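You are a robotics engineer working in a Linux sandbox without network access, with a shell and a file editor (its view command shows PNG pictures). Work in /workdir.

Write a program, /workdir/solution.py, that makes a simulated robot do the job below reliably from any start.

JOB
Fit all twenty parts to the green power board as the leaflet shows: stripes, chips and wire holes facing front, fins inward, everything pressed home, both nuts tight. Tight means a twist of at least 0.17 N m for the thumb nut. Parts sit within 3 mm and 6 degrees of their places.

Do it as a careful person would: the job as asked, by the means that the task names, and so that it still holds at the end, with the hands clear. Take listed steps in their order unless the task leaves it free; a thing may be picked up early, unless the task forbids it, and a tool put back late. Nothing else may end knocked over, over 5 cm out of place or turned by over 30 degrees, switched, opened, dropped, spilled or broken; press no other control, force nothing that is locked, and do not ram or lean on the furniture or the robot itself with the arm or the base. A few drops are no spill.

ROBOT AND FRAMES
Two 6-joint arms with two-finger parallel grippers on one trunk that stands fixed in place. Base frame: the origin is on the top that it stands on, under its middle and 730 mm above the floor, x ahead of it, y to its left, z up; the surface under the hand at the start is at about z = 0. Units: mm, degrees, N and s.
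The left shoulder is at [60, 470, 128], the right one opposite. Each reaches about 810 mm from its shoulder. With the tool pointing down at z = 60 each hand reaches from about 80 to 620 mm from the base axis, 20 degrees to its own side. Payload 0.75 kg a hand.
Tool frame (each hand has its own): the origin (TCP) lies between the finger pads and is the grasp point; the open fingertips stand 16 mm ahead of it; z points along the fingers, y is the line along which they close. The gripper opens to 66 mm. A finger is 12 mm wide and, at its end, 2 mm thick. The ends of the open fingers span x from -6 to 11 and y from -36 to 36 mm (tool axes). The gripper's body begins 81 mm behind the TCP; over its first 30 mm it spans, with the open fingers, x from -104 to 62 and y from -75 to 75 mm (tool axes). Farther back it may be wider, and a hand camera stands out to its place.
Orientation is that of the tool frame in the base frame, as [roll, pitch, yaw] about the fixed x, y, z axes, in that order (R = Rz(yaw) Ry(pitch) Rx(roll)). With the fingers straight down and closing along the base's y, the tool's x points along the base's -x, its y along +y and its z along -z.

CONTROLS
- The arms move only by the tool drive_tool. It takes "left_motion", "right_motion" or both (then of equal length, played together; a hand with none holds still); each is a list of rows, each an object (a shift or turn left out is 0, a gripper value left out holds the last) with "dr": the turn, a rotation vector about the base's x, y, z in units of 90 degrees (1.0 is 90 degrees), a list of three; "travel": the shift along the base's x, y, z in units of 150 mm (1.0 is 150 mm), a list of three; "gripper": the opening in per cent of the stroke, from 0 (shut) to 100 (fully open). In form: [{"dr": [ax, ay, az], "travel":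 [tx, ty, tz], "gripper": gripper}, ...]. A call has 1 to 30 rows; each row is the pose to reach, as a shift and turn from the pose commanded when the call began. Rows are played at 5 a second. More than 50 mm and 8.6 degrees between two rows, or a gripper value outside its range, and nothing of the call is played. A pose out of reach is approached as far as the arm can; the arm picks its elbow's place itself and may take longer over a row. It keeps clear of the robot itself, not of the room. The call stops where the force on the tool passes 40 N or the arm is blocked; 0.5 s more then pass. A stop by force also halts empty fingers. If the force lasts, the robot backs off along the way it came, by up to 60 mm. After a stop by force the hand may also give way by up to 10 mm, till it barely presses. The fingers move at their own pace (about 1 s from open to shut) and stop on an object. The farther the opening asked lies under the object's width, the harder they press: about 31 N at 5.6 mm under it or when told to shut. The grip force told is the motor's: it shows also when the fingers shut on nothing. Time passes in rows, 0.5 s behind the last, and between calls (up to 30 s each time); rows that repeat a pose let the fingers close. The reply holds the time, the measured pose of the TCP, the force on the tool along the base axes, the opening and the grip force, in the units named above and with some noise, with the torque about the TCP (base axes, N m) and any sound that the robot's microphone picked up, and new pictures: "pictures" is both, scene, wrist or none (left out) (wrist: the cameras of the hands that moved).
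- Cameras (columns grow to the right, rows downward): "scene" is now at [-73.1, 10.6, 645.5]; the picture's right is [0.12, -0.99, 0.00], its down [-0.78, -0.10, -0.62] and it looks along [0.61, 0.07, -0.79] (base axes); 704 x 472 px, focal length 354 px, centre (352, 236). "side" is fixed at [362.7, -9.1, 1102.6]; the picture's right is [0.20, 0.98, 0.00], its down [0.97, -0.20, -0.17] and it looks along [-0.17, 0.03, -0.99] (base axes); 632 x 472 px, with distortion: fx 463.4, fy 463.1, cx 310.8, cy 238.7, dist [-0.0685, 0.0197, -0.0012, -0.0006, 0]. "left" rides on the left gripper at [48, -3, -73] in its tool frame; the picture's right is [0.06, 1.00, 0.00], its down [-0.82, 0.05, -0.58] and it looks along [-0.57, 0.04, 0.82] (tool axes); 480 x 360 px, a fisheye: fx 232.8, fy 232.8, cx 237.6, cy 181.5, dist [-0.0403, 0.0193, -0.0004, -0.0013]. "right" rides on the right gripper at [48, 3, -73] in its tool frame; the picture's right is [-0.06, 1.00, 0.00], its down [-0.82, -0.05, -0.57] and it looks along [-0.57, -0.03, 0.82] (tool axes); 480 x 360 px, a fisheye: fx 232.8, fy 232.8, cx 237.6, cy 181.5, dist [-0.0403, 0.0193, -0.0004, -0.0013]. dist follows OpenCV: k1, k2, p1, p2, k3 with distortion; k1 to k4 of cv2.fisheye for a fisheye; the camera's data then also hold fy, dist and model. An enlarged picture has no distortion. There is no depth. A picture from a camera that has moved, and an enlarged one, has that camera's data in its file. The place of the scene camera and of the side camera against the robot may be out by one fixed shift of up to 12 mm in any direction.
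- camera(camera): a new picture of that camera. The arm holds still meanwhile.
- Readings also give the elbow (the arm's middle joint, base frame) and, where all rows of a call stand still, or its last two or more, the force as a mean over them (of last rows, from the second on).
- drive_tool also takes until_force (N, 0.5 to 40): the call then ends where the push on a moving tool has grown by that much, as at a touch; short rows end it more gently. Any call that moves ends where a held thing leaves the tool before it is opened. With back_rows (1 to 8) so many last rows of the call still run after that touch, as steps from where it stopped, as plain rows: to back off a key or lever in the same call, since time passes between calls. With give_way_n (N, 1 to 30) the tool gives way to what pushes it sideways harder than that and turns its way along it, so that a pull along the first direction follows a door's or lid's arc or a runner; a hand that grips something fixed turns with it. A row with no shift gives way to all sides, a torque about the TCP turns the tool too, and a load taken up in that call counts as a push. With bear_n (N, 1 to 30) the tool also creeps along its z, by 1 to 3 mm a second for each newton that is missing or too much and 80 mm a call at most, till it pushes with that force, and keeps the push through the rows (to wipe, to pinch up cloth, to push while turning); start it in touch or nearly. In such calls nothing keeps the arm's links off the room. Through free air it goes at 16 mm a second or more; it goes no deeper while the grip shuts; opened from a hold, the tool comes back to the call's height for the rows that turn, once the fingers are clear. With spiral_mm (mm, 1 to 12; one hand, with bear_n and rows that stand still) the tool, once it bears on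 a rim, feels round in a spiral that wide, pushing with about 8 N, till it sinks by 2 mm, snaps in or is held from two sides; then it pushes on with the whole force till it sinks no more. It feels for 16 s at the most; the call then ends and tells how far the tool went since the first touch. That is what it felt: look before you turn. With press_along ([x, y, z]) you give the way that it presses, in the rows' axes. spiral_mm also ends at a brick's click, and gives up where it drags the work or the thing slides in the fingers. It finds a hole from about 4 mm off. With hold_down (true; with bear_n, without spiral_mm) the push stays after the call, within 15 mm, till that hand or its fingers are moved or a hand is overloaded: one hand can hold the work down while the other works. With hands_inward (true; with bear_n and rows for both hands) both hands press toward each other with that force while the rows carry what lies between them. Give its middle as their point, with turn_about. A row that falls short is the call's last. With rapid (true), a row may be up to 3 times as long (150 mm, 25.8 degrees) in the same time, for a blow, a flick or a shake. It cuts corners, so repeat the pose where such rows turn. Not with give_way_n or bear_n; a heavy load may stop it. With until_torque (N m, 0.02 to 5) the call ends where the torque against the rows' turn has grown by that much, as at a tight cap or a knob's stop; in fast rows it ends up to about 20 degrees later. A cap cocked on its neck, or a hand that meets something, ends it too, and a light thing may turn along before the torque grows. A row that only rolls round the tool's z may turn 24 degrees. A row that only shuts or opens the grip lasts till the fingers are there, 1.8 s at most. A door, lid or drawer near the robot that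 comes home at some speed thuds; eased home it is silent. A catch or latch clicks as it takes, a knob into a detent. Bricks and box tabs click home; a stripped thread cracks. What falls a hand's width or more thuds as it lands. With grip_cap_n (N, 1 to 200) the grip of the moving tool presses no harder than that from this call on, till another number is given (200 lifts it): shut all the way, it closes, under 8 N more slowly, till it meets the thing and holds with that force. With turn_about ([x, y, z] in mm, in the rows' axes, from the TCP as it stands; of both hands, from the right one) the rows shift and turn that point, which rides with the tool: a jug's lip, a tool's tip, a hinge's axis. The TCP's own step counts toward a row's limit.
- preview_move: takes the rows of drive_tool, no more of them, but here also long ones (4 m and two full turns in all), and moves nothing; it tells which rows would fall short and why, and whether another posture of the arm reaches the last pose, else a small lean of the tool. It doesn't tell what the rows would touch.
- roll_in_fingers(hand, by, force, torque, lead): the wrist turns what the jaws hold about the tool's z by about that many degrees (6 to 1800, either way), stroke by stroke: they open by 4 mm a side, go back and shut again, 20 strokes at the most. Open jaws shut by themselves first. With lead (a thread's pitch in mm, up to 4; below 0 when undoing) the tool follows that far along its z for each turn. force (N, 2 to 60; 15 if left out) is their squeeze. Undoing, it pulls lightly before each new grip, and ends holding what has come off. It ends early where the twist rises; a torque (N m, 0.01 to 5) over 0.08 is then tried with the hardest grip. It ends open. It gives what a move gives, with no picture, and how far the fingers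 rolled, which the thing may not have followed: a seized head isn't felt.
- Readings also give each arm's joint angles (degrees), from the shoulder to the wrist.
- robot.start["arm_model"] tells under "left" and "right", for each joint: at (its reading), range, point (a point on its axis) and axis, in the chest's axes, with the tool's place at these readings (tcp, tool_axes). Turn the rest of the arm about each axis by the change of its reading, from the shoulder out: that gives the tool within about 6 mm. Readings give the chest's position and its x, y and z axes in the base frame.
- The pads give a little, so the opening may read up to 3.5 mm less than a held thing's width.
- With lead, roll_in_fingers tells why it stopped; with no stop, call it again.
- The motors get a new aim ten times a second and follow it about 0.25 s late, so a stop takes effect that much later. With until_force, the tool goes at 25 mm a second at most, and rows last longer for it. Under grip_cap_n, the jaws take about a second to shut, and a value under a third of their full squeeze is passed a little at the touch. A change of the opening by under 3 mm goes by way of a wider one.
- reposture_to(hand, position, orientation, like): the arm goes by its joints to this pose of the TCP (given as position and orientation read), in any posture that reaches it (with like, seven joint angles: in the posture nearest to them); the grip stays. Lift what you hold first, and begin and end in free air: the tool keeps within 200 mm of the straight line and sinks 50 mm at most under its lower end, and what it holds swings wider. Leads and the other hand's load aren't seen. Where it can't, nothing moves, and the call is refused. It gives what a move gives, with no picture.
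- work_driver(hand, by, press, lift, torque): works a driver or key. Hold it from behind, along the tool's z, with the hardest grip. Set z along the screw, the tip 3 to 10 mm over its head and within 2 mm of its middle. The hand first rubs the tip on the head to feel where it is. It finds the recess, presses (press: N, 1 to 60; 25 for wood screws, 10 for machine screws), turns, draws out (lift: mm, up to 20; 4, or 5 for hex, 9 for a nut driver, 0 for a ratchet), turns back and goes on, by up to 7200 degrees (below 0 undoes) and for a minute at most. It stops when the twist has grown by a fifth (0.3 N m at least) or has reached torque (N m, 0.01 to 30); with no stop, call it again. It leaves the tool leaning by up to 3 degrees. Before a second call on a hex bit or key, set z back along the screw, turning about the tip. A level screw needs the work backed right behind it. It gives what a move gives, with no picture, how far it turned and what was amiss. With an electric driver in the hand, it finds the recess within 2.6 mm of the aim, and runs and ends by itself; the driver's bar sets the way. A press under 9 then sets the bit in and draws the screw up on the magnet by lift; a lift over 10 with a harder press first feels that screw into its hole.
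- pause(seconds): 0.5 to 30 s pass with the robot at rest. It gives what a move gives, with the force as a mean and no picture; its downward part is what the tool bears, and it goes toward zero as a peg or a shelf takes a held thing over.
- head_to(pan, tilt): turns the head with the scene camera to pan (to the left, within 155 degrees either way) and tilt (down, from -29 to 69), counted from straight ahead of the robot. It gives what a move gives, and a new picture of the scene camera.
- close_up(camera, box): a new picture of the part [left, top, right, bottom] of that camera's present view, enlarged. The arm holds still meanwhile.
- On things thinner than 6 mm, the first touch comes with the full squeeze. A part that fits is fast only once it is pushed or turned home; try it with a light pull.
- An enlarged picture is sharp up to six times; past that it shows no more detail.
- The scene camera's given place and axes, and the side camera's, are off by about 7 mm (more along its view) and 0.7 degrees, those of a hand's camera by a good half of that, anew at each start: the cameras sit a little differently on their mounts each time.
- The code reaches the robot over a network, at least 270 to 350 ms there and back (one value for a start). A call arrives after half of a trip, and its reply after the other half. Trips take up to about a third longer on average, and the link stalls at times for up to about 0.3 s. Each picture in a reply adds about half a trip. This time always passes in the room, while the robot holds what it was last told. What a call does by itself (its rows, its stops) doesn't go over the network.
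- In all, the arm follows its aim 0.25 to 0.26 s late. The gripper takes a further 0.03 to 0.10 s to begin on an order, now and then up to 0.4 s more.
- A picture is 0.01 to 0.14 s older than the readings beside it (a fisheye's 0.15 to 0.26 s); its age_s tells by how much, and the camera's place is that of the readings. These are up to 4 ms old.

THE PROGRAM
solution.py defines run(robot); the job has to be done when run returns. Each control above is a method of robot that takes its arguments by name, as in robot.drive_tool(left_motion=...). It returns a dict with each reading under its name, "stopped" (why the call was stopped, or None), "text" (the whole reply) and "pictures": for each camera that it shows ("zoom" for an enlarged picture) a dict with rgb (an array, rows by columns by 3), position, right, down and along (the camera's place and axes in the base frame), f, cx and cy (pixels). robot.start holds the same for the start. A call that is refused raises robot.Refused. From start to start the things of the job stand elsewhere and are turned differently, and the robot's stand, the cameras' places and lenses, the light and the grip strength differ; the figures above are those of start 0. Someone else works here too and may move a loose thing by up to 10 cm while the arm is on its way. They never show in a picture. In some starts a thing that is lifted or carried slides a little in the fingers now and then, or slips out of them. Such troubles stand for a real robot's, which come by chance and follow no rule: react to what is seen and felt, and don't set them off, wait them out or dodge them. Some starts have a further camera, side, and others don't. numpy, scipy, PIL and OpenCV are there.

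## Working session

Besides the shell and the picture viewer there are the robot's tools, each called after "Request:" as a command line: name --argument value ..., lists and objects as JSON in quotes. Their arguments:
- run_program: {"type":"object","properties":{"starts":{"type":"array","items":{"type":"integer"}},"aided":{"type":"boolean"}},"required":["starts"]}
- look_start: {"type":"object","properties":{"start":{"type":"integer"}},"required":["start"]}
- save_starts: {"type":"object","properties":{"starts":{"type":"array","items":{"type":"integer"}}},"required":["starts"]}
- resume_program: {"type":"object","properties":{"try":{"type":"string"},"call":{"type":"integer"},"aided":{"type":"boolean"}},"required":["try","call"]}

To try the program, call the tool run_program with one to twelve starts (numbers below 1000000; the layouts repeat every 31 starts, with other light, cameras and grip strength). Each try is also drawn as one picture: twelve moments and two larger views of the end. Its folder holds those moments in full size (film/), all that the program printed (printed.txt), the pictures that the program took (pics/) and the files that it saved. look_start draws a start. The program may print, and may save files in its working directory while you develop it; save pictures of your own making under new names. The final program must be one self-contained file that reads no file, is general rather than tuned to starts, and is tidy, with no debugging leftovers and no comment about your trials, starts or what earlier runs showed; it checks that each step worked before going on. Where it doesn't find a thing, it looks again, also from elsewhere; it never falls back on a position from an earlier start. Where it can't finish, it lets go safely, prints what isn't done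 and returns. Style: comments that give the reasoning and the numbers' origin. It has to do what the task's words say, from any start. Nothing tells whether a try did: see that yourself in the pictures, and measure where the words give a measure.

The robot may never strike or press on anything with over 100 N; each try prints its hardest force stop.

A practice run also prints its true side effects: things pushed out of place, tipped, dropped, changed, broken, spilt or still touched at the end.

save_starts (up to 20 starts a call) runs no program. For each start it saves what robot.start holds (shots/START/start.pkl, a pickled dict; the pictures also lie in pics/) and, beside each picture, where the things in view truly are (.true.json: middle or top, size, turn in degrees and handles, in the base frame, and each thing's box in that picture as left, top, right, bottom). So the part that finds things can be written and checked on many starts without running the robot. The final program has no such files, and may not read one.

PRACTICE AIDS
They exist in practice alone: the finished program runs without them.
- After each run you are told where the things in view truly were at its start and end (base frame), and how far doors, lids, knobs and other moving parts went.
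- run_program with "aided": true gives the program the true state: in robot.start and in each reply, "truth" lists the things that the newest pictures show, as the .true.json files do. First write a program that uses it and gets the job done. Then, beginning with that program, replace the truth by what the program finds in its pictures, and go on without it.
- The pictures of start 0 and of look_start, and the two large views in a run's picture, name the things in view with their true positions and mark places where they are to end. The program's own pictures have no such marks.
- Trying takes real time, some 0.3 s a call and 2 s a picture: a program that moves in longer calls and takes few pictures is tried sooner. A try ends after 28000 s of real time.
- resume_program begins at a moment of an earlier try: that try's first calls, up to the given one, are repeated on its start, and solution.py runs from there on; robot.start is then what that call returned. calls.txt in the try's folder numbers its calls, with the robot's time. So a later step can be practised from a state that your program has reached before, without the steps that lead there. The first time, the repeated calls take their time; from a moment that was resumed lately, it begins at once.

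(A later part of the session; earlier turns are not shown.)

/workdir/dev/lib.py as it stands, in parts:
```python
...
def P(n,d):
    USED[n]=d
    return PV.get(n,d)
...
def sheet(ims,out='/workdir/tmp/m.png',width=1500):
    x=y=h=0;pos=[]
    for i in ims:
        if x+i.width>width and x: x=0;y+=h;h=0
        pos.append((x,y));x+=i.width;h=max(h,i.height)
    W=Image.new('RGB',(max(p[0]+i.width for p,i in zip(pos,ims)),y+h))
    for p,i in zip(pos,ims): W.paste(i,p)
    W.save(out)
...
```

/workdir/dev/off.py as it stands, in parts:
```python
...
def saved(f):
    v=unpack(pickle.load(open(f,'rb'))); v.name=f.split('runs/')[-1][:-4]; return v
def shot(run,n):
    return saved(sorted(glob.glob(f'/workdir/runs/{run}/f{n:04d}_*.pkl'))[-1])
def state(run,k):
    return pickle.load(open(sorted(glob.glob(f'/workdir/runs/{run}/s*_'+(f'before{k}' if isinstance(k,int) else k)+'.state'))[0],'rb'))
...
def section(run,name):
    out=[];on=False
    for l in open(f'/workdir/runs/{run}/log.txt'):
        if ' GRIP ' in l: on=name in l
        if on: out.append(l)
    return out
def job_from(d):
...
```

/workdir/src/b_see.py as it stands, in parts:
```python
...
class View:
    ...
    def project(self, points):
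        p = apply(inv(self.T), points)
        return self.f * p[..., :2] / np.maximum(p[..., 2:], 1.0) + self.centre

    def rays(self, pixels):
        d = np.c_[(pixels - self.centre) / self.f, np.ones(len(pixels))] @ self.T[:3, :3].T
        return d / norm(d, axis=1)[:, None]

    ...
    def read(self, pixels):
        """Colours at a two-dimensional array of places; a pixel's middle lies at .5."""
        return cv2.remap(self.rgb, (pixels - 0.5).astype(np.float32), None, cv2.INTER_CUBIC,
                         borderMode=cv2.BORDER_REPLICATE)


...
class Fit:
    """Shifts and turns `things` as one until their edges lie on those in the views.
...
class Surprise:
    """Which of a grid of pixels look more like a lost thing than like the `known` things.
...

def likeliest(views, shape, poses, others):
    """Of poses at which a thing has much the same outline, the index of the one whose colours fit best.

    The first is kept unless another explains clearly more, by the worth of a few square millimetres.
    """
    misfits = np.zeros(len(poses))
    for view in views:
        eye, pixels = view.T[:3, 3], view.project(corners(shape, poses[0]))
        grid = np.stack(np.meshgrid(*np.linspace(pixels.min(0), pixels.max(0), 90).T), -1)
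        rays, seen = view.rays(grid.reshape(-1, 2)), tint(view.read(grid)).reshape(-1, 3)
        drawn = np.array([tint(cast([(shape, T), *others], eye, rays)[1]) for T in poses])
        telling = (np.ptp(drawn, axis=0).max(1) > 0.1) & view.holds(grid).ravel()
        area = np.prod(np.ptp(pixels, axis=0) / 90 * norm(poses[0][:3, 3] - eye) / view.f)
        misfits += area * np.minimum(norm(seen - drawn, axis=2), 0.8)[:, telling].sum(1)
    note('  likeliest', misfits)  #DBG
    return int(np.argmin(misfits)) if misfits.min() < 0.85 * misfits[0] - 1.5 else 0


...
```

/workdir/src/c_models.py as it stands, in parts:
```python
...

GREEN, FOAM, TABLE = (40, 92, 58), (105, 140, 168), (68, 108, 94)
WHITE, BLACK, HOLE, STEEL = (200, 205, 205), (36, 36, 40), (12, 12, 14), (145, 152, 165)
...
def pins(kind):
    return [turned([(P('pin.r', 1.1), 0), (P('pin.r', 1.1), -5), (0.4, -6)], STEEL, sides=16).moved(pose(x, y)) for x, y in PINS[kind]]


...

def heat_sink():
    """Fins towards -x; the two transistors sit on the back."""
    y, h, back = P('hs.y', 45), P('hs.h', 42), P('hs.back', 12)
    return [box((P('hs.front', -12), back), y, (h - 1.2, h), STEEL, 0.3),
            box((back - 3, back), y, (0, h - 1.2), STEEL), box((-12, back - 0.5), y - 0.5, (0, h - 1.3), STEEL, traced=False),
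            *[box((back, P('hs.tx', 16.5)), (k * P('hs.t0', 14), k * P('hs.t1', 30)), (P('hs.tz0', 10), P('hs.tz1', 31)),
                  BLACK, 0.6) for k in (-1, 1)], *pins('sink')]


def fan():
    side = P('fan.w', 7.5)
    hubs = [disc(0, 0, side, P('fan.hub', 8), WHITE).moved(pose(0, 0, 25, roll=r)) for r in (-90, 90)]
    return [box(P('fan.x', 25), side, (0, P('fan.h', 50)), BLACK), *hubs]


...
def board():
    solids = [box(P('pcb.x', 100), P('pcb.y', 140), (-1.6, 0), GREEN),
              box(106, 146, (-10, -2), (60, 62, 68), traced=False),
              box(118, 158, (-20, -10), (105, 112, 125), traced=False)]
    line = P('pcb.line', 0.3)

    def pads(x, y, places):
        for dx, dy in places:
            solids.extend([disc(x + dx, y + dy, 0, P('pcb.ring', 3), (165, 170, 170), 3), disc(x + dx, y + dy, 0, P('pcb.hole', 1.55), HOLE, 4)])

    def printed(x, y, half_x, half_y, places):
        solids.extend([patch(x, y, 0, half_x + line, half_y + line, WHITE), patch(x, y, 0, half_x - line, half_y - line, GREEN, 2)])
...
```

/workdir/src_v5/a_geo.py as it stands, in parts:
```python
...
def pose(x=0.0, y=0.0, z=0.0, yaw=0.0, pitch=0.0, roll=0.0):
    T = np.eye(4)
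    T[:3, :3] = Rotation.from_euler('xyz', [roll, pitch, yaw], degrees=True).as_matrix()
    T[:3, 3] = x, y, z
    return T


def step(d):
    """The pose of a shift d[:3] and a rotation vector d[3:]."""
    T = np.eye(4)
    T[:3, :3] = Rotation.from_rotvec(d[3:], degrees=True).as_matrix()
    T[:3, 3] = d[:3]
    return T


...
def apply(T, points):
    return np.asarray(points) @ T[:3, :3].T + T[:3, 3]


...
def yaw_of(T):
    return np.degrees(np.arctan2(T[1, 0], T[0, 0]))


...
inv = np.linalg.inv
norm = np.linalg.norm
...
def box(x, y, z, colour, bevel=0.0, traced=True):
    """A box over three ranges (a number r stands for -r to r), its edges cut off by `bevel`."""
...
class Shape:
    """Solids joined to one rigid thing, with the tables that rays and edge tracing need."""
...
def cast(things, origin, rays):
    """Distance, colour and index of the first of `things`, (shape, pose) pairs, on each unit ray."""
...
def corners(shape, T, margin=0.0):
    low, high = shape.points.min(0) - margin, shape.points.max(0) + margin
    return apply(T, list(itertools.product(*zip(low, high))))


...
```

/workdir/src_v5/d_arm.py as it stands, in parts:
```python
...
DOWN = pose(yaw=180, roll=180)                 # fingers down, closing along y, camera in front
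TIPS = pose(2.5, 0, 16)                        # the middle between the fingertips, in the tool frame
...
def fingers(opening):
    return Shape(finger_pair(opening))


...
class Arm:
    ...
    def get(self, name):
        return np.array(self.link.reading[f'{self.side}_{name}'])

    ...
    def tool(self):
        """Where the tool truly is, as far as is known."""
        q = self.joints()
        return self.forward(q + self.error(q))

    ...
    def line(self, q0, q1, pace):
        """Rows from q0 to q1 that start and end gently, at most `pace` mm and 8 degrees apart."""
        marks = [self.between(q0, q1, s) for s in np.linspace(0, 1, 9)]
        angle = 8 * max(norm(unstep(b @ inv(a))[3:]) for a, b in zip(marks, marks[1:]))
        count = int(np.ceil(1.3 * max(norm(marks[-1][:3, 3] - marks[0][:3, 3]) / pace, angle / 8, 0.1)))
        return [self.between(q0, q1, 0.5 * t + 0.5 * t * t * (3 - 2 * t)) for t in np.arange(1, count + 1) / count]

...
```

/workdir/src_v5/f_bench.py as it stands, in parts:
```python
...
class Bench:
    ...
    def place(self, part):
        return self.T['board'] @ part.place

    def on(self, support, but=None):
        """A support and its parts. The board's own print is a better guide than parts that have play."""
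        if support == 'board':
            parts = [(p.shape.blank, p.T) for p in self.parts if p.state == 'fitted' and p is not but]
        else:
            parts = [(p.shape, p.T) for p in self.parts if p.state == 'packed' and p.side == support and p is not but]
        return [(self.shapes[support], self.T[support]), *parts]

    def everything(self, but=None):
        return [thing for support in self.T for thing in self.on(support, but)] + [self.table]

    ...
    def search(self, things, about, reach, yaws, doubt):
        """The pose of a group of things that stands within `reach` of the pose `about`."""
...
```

View /workdir/tmp/m.png

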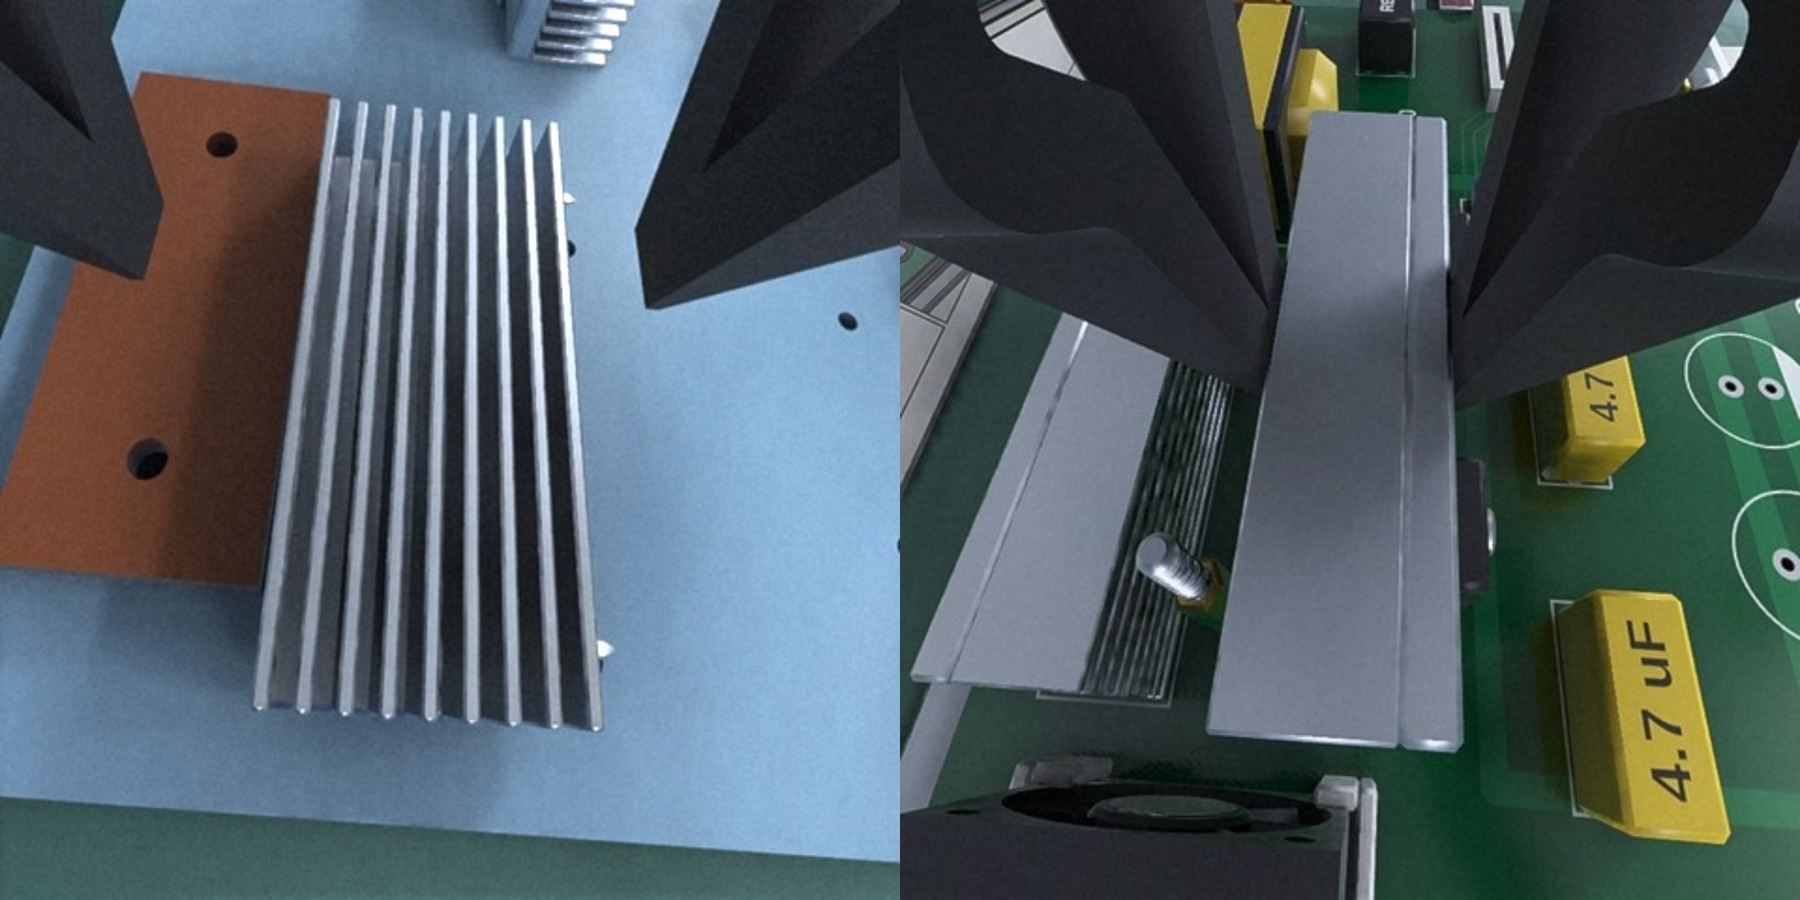

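```bash
cd /workdir && python - <<'E'
s=open('src/c_models.py').read()
a=s.index('def heat_sink():'); b=s.index('def fan():')
open('dev/old_sink.py','w').write(s[a:b].replace('heat_sink','old_sink'))
s=s[:a]+'''def heat_sink():
    """Nine fins towards -x, with shade between their tips; the two transistors sit on the back."""
    y, h, back, thick = P('hs.y', 45), P('hs.h', 42), P('hs.back', 12), P('hs.fin', 1.6)
    lows = np.linspace(P('hs.low', 0.3), h - thick, 9)
    return [box((6, back), y, (0, h), STEEL, 0.3), box((-11, 6), y - 0.3, (1, h - 1), SHADE, traced=False),
            *[box((P('hs.front', -12), 6 if k in (0, 8) else -11), y, (z, z + thick), STEEL) for k, z in enumerate(lows)],
            *[box((back, P('hs.tx', 16.5)), (k * P('hs.t0', 14), k * P('hs.t1', 30)), (P('hs.tz0', 10), P('hs.tz1', 31)),
                  BLACK, 0.6) for k in (-1, 1)], *pins('sink')]


'''+s[b:]
s=s.replace("GREEN, FOAM, TABLE = (40, 92, 58), (105, 140, 168), (68, 108, 94)","GREEN, FOAM, TABLE, SHADE = (40, 92, 58), (105, 140, 168), (68, 108, 94), (70, 75, 85)")
open('src/c_models.py','w').write(s)
E
cd dev; cat > sink_eval.py <<'E'
from off import *
exec(open('old_sink.py').read())
old,new=Shape(old_sink()),Shape(heat_sink()); R={}
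for r in ['036_start%d'%s for s in range(31,42)]:
  for k,name in ((9,'rear heat'),(10,'front heat')):
    job=job_from(state(r,k)); b=job.bench; p=b.parts[k]; arm=job.arms['left']; L=section(r,name)
    g=np.array(re.findall(r'-?\d+',L[0].split('[',2)[2])[:6],float); grip=step(g)@DOWN@inv(TIPS)
    phase='pick'
    for i,l in enumerate(L):
        n=int(l.split()[0])
        if 'shut' in l: phase='hold'
        if 'fit part' in l and phase=='pick': T,oth,piv,d,tag=p.T,b.on('left',p),p.T,[1.5,1.5,.3,.2,.2,2],'pick'
        elif ' hold ' in l: tag='hold'
        elif 'SITS' in l or 'RESULT' in l: T=b.place(p); oth,piv,d,tag=b.on('board',p),T,[.5,.5,2,2,2,2],l.split()[2]
        else: continue
        v=shot(r,n); tool=v.T@inv(arm.mount)
        if tag=='hold': T,oth,piv,d=tool@inv(grip),b.on('board'),tool@TIPS,[1.5,.8,3,1.5,3,1.5]
        fing=[(fingers(dict(pick=38,RESULT=32).get(tag,23)),tool)]
        f=[Fit([v],[(s,T)],oth+fing,piv,d) for s in (old,new)]
        R.setdefault(tag,[]).append([f[0].quality,f[1].quality,*np.abs(f[1].step-f[0].step),f[0].step[2],f[1].step[2]])
for k,v in R.items(): v=np.array(v); print(k,len(v),'qmin',v[:,:2].min(0),'qmed',np.median(v[:,:2],0),'maxdiff',v[:,2:8].max(0),'z',np.median(v[:,8:],0))
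E
time python sink_eval.py
```

```text
pick 44 qmin [0.76 0.78] qmed [0.91 0.9 ] maxdiff [0.13 0.3  0.28 0.18 0.08 0.19] z [-0.05 -0.25]
hold 46 qmin [0.7  0.72] qmed [0.83 0.86] maxdiff [0.45 0.47 1.03 1.37 1.4  0.15] z [-1.22 -0.83]
SITS 24 qmin [0.82 0.77] qmed [0.89 0.89] maxdiff [0.47 0.62 0.64 0.8  0.79 0.12] z [0.62 0.22]
RESULT 22 qmin [0.83 0.72] qmed [0.93 0.91] maxdiff [0.32 0.95 0.99 1.21 0.62 0.08] z [0.98 0.36]
real	0m30.733s
user	0m57.713s
sys	0m0.555s
```

```bash
cd /workdir/dev && cat > top.py <<'E'
from off import *
import sys
ims=[]
for s in sys.argv[1:]:
    job=job_from(state('036_start'+s,0)); b=job.bench; v=b.first_views[1]
    x,y=np.mgrid[300:-220:-1.,260:-260:-1.]
    P3=apply(pose(*b.T['board'][:2,3],0,yaw_of(b.T['board'])),np.stack([x,y,0*x],-1))
    I=Image.fromarray(np.clip(v.read(v.project(P3)),0,255).astype(np.uint8)); d=ImageDraw.Draw(I)
    for xx in (-120,-145): d.line([(0,300-xx),(20,300-xx)],fill=(255,0,0)); 
    for yy in (-140,140): d.line([(260-yy,450),(260-yy,470)],fill=(255,0,0))
    ims.append(I)
sheet(ims,width=1600)
E
python top.py 31 33 36 38 40 42
```

```text
(no output)
```

View /workdir/tmp/m.png

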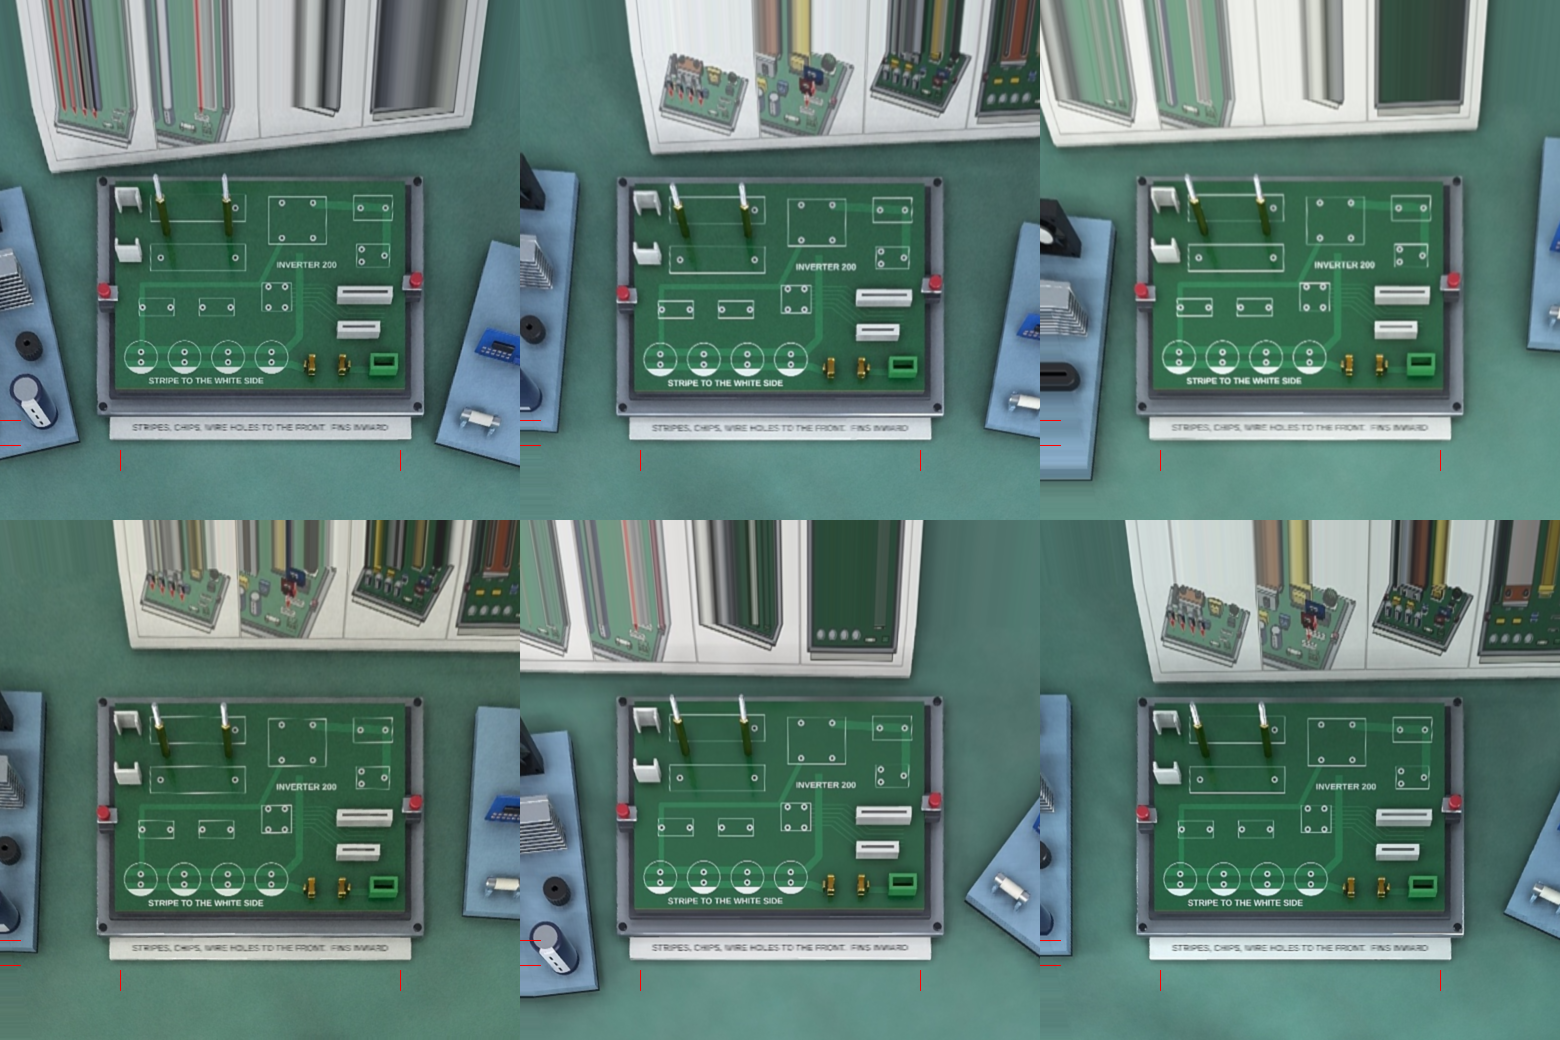

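```bash
cd /workdir && python - <<'E'
def sub(f,a,b,c=1):
    s=open(f).read(); assert s.count(a)>=1,(f,a); open(f,'w').write(s.replace(a,b,c))
sub('src/c_models.py',"""              box(118, 158, (-20, -10), (105, 112, 125), traced=False)]""","""              box(117, 159, (-22, -11), (105, 112, 125), traced=False),
              box((-139, -117), 150, (-22, -21.5), WHITE, traced=False)]""")
sub('src/b_see.py',"""def likeliest(""",'''def window(view, points, count):
    """A grid of pixels over the points, and the area in square millimetres that each stands for."""
    pixels = view.project(points)
    area = np.prod(np.ptp(pixels, axis=0) / count * norm(points.mean(0) - view.T[:3, 3]) / view.f)
    return np.stack(np.meshgrid(*np.linspace(pixels.min(0), pixels.max(0), count).T), -1), area


def explained(view, shape, T, known):
    """How much better a thing at T explains the colours than the known things do: in all, and on average."""
    pixels, area = window(view, corners(shape, T), 50)
    surprise = Surprise(view, pixels, shape, known)
    distance, colour, _ = cast([(shape, T)], view.T[:3, 3], surprise.rays)
    own = (colour[:, None] == surprise.palette).all(2) & (distance < surprise.distance)[:, None]
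    gain = surprise.gain.reshape(own.shape)[own]
    return area * gain.sum(), gain.sum() / max(len(gain), 1)


def likeliest(''')
sub('src/b_see.py',"""        eye, pixels = view.T[:3, 3], view.project(corners(shape, poses[0]))
        grid = np.stack(np.meshgrid(*np.linspace(pixels.min(0), pixels.max(0), 90).T), -1)
""","""        eye, (grid, area) = view.T[:3, 3], window(view, corners(shape, poses[0]), 90)
""")
sub('src/b_see.py',"""        area = np.prod(np.ptp(pixels, axis=0) / 90 * norm(poses[0][:3, 3] - eye) / view.f)
""","")
E
cd dev; cat > cases.py <<'E'
from off import *
def cases(runs):
    for r in runs:
        L=open(f'/workdir/runs/{r}/log.txt').read().split('\n'); name=None; g=None
        sts=sorted(glob.glob(f'/workdir/runs/{r}/s*.state'))
        for l in L:
            m=re.search(r'(DROPPED|GRIP) ([a-z ]+[a-z]( \d)?)',l)
            if m: name=m.group(2)
            if 'fit guess' in l: g=int(l.split()[0])
            if 'fit found' in l:
                n=int(l.split()[0]); st=[s for s in sts if int(os.path.basename(s)[1:5])<=n][-1]
                yield r,name,g,n,st
def load(c):
    r,name,g,n,st=c
    job=job_from(pickle.load(open(st,'rb'))); b=job.bench; part=next(p for p in b.parts if p.name==name); part.state='lost'
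    view=saved(f'/workdir/runs/{r}/f{g:04d}_guess.pkl'); close=saved(f'/workdir/runs/{r}/f{n:04d}_found.pkl')
    ray=view.rays(view.size[None]/2.); d=cast(b.everything(part),view.T[:3,3],ray)[0][0]
    return job,part,view,close,view.T[:3,3]+ray[0]*min(d,1200)
if __name__=='__main__':
    for k,c in enumerate(cases([os.path.basename(p) for p in sorted(glob.glob('/workdir/runs/03[3-6]_*')) if os.path.exists(p+'/log.txt')])): print(k,c[0][:3],c[0][-2:],c[1][:12],c[2],c[3],end=' | ')
E
python cases.py
```

```text
0 034 31 ring choke 47 50 | 1 034 31 ring choke 75 78 | 2 034 32 large transf 46 49 | 3 034 33 terminal blo 48 51 | 4 034 33 terminal blo 158 161 | 5 034 33 terminal blo 243 246 | 6 034 34 striped capa 51 54 | 7 034 35 terminal blo 49 52 | 8 034 35 terminal blo 72 75 | 9 034 35 terminal blo 92 95 | 10 034 35 terminal blo 107 110 | 11 034 36 right film c 48 51 | 12 034 37 blue card 48 51 | 13 034 37 blue card 56 59 | 14 034 37 blue card 87 90 | 15 034 38 front heat s 47 50 | 16 034 38 front heat s 75 78 | 17 034 38 front heat s 99 102 | 18 034 39 small transf 47 50 | 19 034 39 small transf 64 67 | 20 034 40 ring choke 48 51 | 21 034 41 large transf 48 51 | 22 034 42 fuse 57 60 | 23 034 42 fuse 60 63 | 24 034 42 fuse 79 82 | 25 034 42 fuse 87 90 | 26 034 42 fuse 90 93 | 27 034 42 fuse 109 112 | 28 034 42 fuse 134 137 | 29 036 31 red card 805 808 | 30 036 32 fuse 209 212 | 31 036 34 blue card 787 790 | 32 036 36 red card 717 720 | 33 036 37 fuse 268 271 | 34 036 37 fuse 295 298 | 35 036 40 red card 756 759 | 36 036 41 ring choke 246 249 | 37 036 41 ring choke 262 265 | 38 036 41 ring choke 269 272 | 39 036 41 ring choke 322 325 | 40 036 41 ring choke 329 333 | 41 036 41 ring choke 338 341 | 42 036 41 ring choke 346 349 | 43 036 41 ring choke 349 353 | 44 036 41 ring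 choke 358 361 | 45 036 41 ring choke 412 415 | 46 036 41 ring choke 430 433 | 47 036 42 small transf 100 107 | 48 036 42 rear heat si 343 346 | 49 036 42 rear heat si 367 370 | 50 036 42 rear heat si 396 399 | 51 036 42 rear heat si 424 427 | 52 036 42 rear heat si 453 456 | 53 036 42 rear heat si 480 484 | 54 036 42 rear heat si 500 503 | 55 036 42 rear heat si 528 531 | 56 036 42 rear heat si 540 544 | 57 036 42 rear heat si 568 572 | 
```

View /workdir/tmp/m.png

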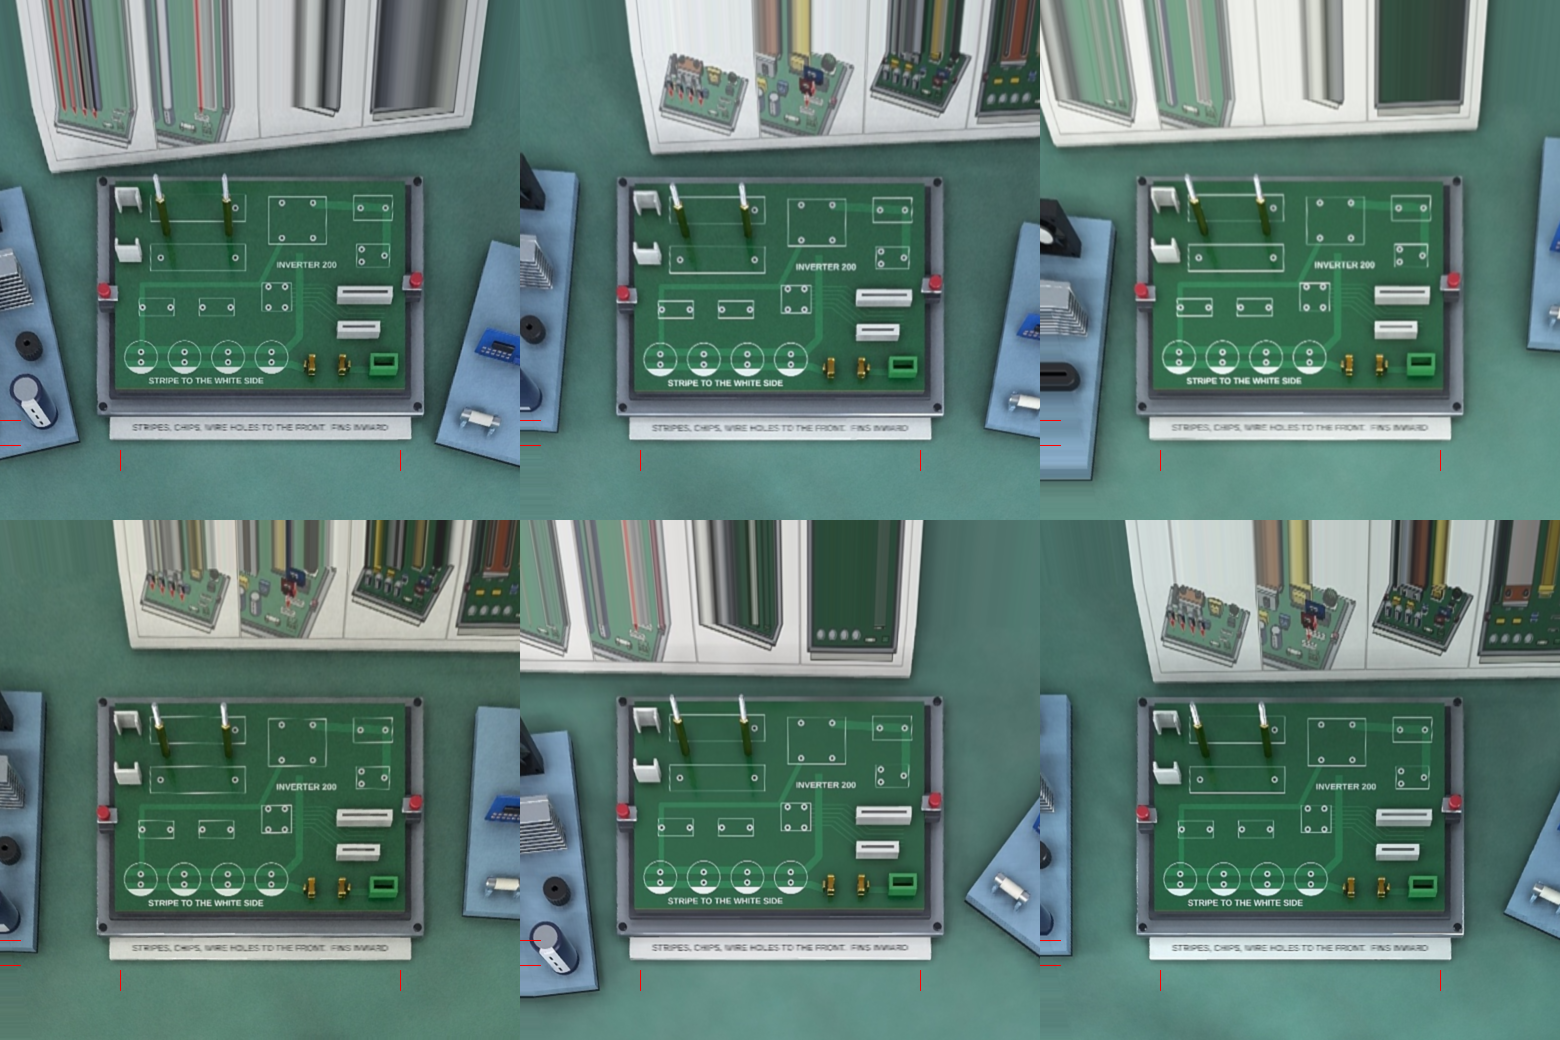

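```bash
cd /workdir; wc -l src/*.py; cat build.py; cat dev/lib.py; cat exp/full.py
```

```text
   201 src/a_geo.py
   345 src/b_see.py
   207 src/c_models.py
   408 src/d_arm.py
   104 src/e_kit.py
   100 src/f_bench.py
   130 src/g_plan.py
   567 src/h_job.py
    31 src/z_dbg.py
  2093 total
"""build.py [main file] [state file]: writes solution.py (dev build keeps #DBG lines)."""
import sys, re, json, pickle, base64, zlib, os
PV=json.load(open('/workdir/dev/params.json'))
def bake(s):
    def f(m):
        v=PV.get(m.group(1),float(m.group(2))); v=round(v,2); return str(int(v)) if v==int(v) else str(v)
    return re.sub(r"P\('([\w.]+)', (-?[\d.]+)\)",f,s)
main=sys.argv[1]
parts=[open(f'/workdir/src/{n}.py').read() for n in ('a_geo','b_see','c_models','d_arm','e_kit','f_bench','g_plan','h_job','z_dbg')]
s=bake('\n\n'.join(parts))
if len(sys.argv)>2:
    s+='''

def restore(robot):
    import base64, zlib
    d = _pk.loads(zlib.decompress(base64.b64decode(%r)))
    job = Job.__new__(Job); job.link = Link(robot); job.bench = Bench(job.link); job.bench.__dict__.update(d['bench'])
    job.bench.first_views = [dbg_unpack(v) for v in d['views']]; job.arms = {}; DBG.n = d['n']; parts = job.bench.parts
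    for p, st in zip(parts, d['parts']): p.T, p.state, p.tried, p.strayed = (*st, False)[:4]
    for side, v in d['arms'].items():
        a = job.arms[side] = Arm.__new__(Arm); a.__dict__.update(v); a.link = job.link
        h = d['held'][side]; a.held = h and (parts[h[0]].shape, h[1])
        if h: parts[h[0]].planned = inv(h[1])
    return job
''' % base64.b64encode(zlib.compress(open(sys.argv[2],'rb').read())).decode()
s+='\n\n'+open(main).read()
open('/workdir/solution.py','w').write(s)
compile(s,'solution.py','exec')
import json, os, sys, pickle, glob
import numpy as np
from PIL import Image, ImageDraw
PF='/workdir/dev/params.json'
PV=json.load(open(PF)) if os.path.exists(PF) else {}
USED={}
def P(n,d):
    USED[n]=d
    return PV.get(n,d)
for _f in ('a_geo','b_see','c_models'):
    exec(compile(open(f'/workdir/src/{_f}.py').read(),f'/workdir/src/{_f}.py','exec'))
np.set_printoptions(precision=2,suppress=True,linewidth=160)
def saveP(): json.dump({k:round(float(v),3) for k,v in PV.items()},open(PF,'w'),indent=0,sort_keys=True)
def pic(path):
    path=path.replace('.png','')
    c=json.load(open(path+'.json')); c['rgb']=np.array(Image.open(path+'.png').convert('RGB'))
    return c
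def view(path,T=None):
    c=pic(path); v=View(c,camera_pose(c) if T is None else T); v.name=os.path.basename(path); v.pic=c; return v
def overlay(v,things,others=[],scale=2,gamma=0.7,crop=False,rot=False):
    t=Trace(v,things,others,spacing=3,most=5000)
    im=Image.fromarray((255*(v.pic['rgb']/255)**gamma).astype(np.uint8)).resize(tuple(int(x) for x in v.size*scale),Image.BICUBIC)
    d=ImageDraw.Draw(im)
    if len(t.points):
        o,w=t.measure(5); ok=(w*(np.abs(o)<1.2)).max(1)>0.25
        for p,k in zip(t.pixels*scale,ok): d.rectangle([p[0]-.9,p[1]-.9,p[0]+.4,p[1]+.4],fill=(0,255,255) if k else (255,0,0))
        if crop:
            a=t.pixels.min(0)*scale-25;b=t.pixels.max(0)*scale+25; im=im.crop((*a.astype(int),*b.astype(int)))
    if rot: im=im.rotate(180)
    ImageDraw.Draw(im).text((2,2),v.name,fill=(255,255,0))
    return im
def sheet(ims,out='/workdir/tmp/m.png',width=1500):
    x=y=h=0;pos=[]
    for i in ims:
        if x+i.width>width and x: x=0;y+=h;h=0
        pos.append((x,y));x+=i.width;h=max(h,i.height)
    W=Image.new('RGB',(max(p[0]+i.width for p,i in zip(pos,ims)),y+h))
    for p,i in zip(pos,ims): W.paste(i,p)
    W.save(out)
def bundle(obs,free,iters=(6,4,3,2,1.5,1,1,.8,.8),psig=1.5,verbose=True):
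    """obs: dicts(view, make (-> solids, world frame), others, group (shared camera step), sigma, pivot)."""
    groups=[]
    for o in obs:
        if o['group'] not in groups: groups.append(o['group'])
    G=len(groups); n=len(free); acc={g:np.zeros(6) for g in groups}
    p0=np.array([PV.get(k,USED[k]) for k in free],float)
    for k,v in zip(free,p0): PV[k]=v
    for blur in iters:
        cache={}
        for o in obs:
            m=o['make']
            if m not in cache:
                sh=Shape(m()); D=[]
                for k in free:
                    PV[k]+=.01; D.append((np.vstack([s.points for s in m()])-sh.points)/.01); PV[k]-=.01
                cache[m]=(sh,np.array(D).reshape(n,-1,3))
        rows=[];offs=[];wts=[]
        for o in obs:
            sh,D=cache[o['make']]; v=o['view']; T=o.get('T',np.eye(4))
            t=Trace(v,[(sh,T)],o.get('others',[]),most=o.get('most',1500))
            if len(t.points)<10: continue
            J=np.zeros((len(t.points),6*G+n)); g=groups.index(o['group'])
            J[:,6*g:6*g+6]=t.slopes(o['pivot'])
            e=t.source[0][t.edge]
            for j in range(n):
                d=(D[j][e[:,0]]*(1-t.share[:,None])+D[j][e[:,1]]*t.share[:,None])@T[:3,:3].T
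                J[:,6*G+j]=((v.project(t.points+.01*d)-t.pixels)*t.normals).sum(1)/.01
            sc=o.get('scale',1)
            a,b=t.measure(int(max(5,4*max(iters))),folds=blur<.9);rows.append(J/sc);offs.append(a/sc);wts.append(b)
        J=np.vstack(rows);a=np.vstack(offs);b=np.vstack(wts)
        sig=np.r_[np.concatenate([next(o['sigma'] for o in obs if o['group']==g) for g in groups]),np.full(n,psig)]
        cen=-np.r_[np.concatenate([acc[g] for g in groups]),np.array([PV[k] for k in free])-p0]
        x=np.zeros(len(sig))
        for _ in range(8):
            gap=a-(J@x)[:,None]; pull=b*np.exp(-.5*(gap/blur)**2); tot=pull.sum(1)+.15
            H=(J*(.3*pull.sum(1)/tot/blur**2)[:,None]).T@J+np.diag(sig**-2.)
            x=x+np.linalg.solve(H,J.T@(.3*(pull*gap).sum(1)/tot/blur**2)-(x-cen)/sig**2)
        for o in obs:
            g=groups.index(o['group']); M=o['pivot']@step(x[6*g:6*g+6])@inv(o['pivot']); o['view'].T=inv(M)@o['view'].T
        for i,g in enumerate(groups): acc[g]+=x[6*i:6*i+6]
        for j,k in enumerate(free): PV[k]+=x[6*G+j]
    sd=np.sqrt(np.diag(inv(H)))[6*G:]
    if verbose: print('  '.join(f'{k}={PV[k]:.2f}({s:.2f})' for k,s in zip(free,sd)))
def readpose(c):
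    h=c['hand'];r=c['read']
    T=np.eye(4);T[:3,:3]=Rotation.from_euler('xyz',r[h+'_orientation'],degrees=True).as_matrix();T[:3,3]=r[h+'_position'];return T
def toolview(path):
    v=view(path); v.T=inv(readpose(v.pic))@v.T; v.open=v.pic['read'][v.pic['hand']+'_opening']; return v
def tri(items):
    A=np.zeros((3,3));b=np.zeros(3)
    for o,d in items:
        M=np.eye(3)-np.outer(d,d);A+=M;b+=M@o
    X=np.linalg.solve(A,b); return X,max(norm(np.cross(X-o,d)) for o,d in items)
def run(robot):
    job = Job(robot)
    try:
        job.prepare()
        DBG.views = True  #DBG
        job.assemble()
    except Trouble as trouble:
        print('Stopped:', trouble)
    for _ in range(3):
        with contextlib.suppress(Trouble):
            job.free_hands()
            break
    dbg_fit('end', Fit([], [], [], np.eye(4), [1] * 6), job.bench.view(corners(job.bench.shapes['board'], job.bench.T['board'], 10)))  #DBG
    if job.undone():
        print('Not fitted:', ', '.join(part.name for part in job.undone()))
```

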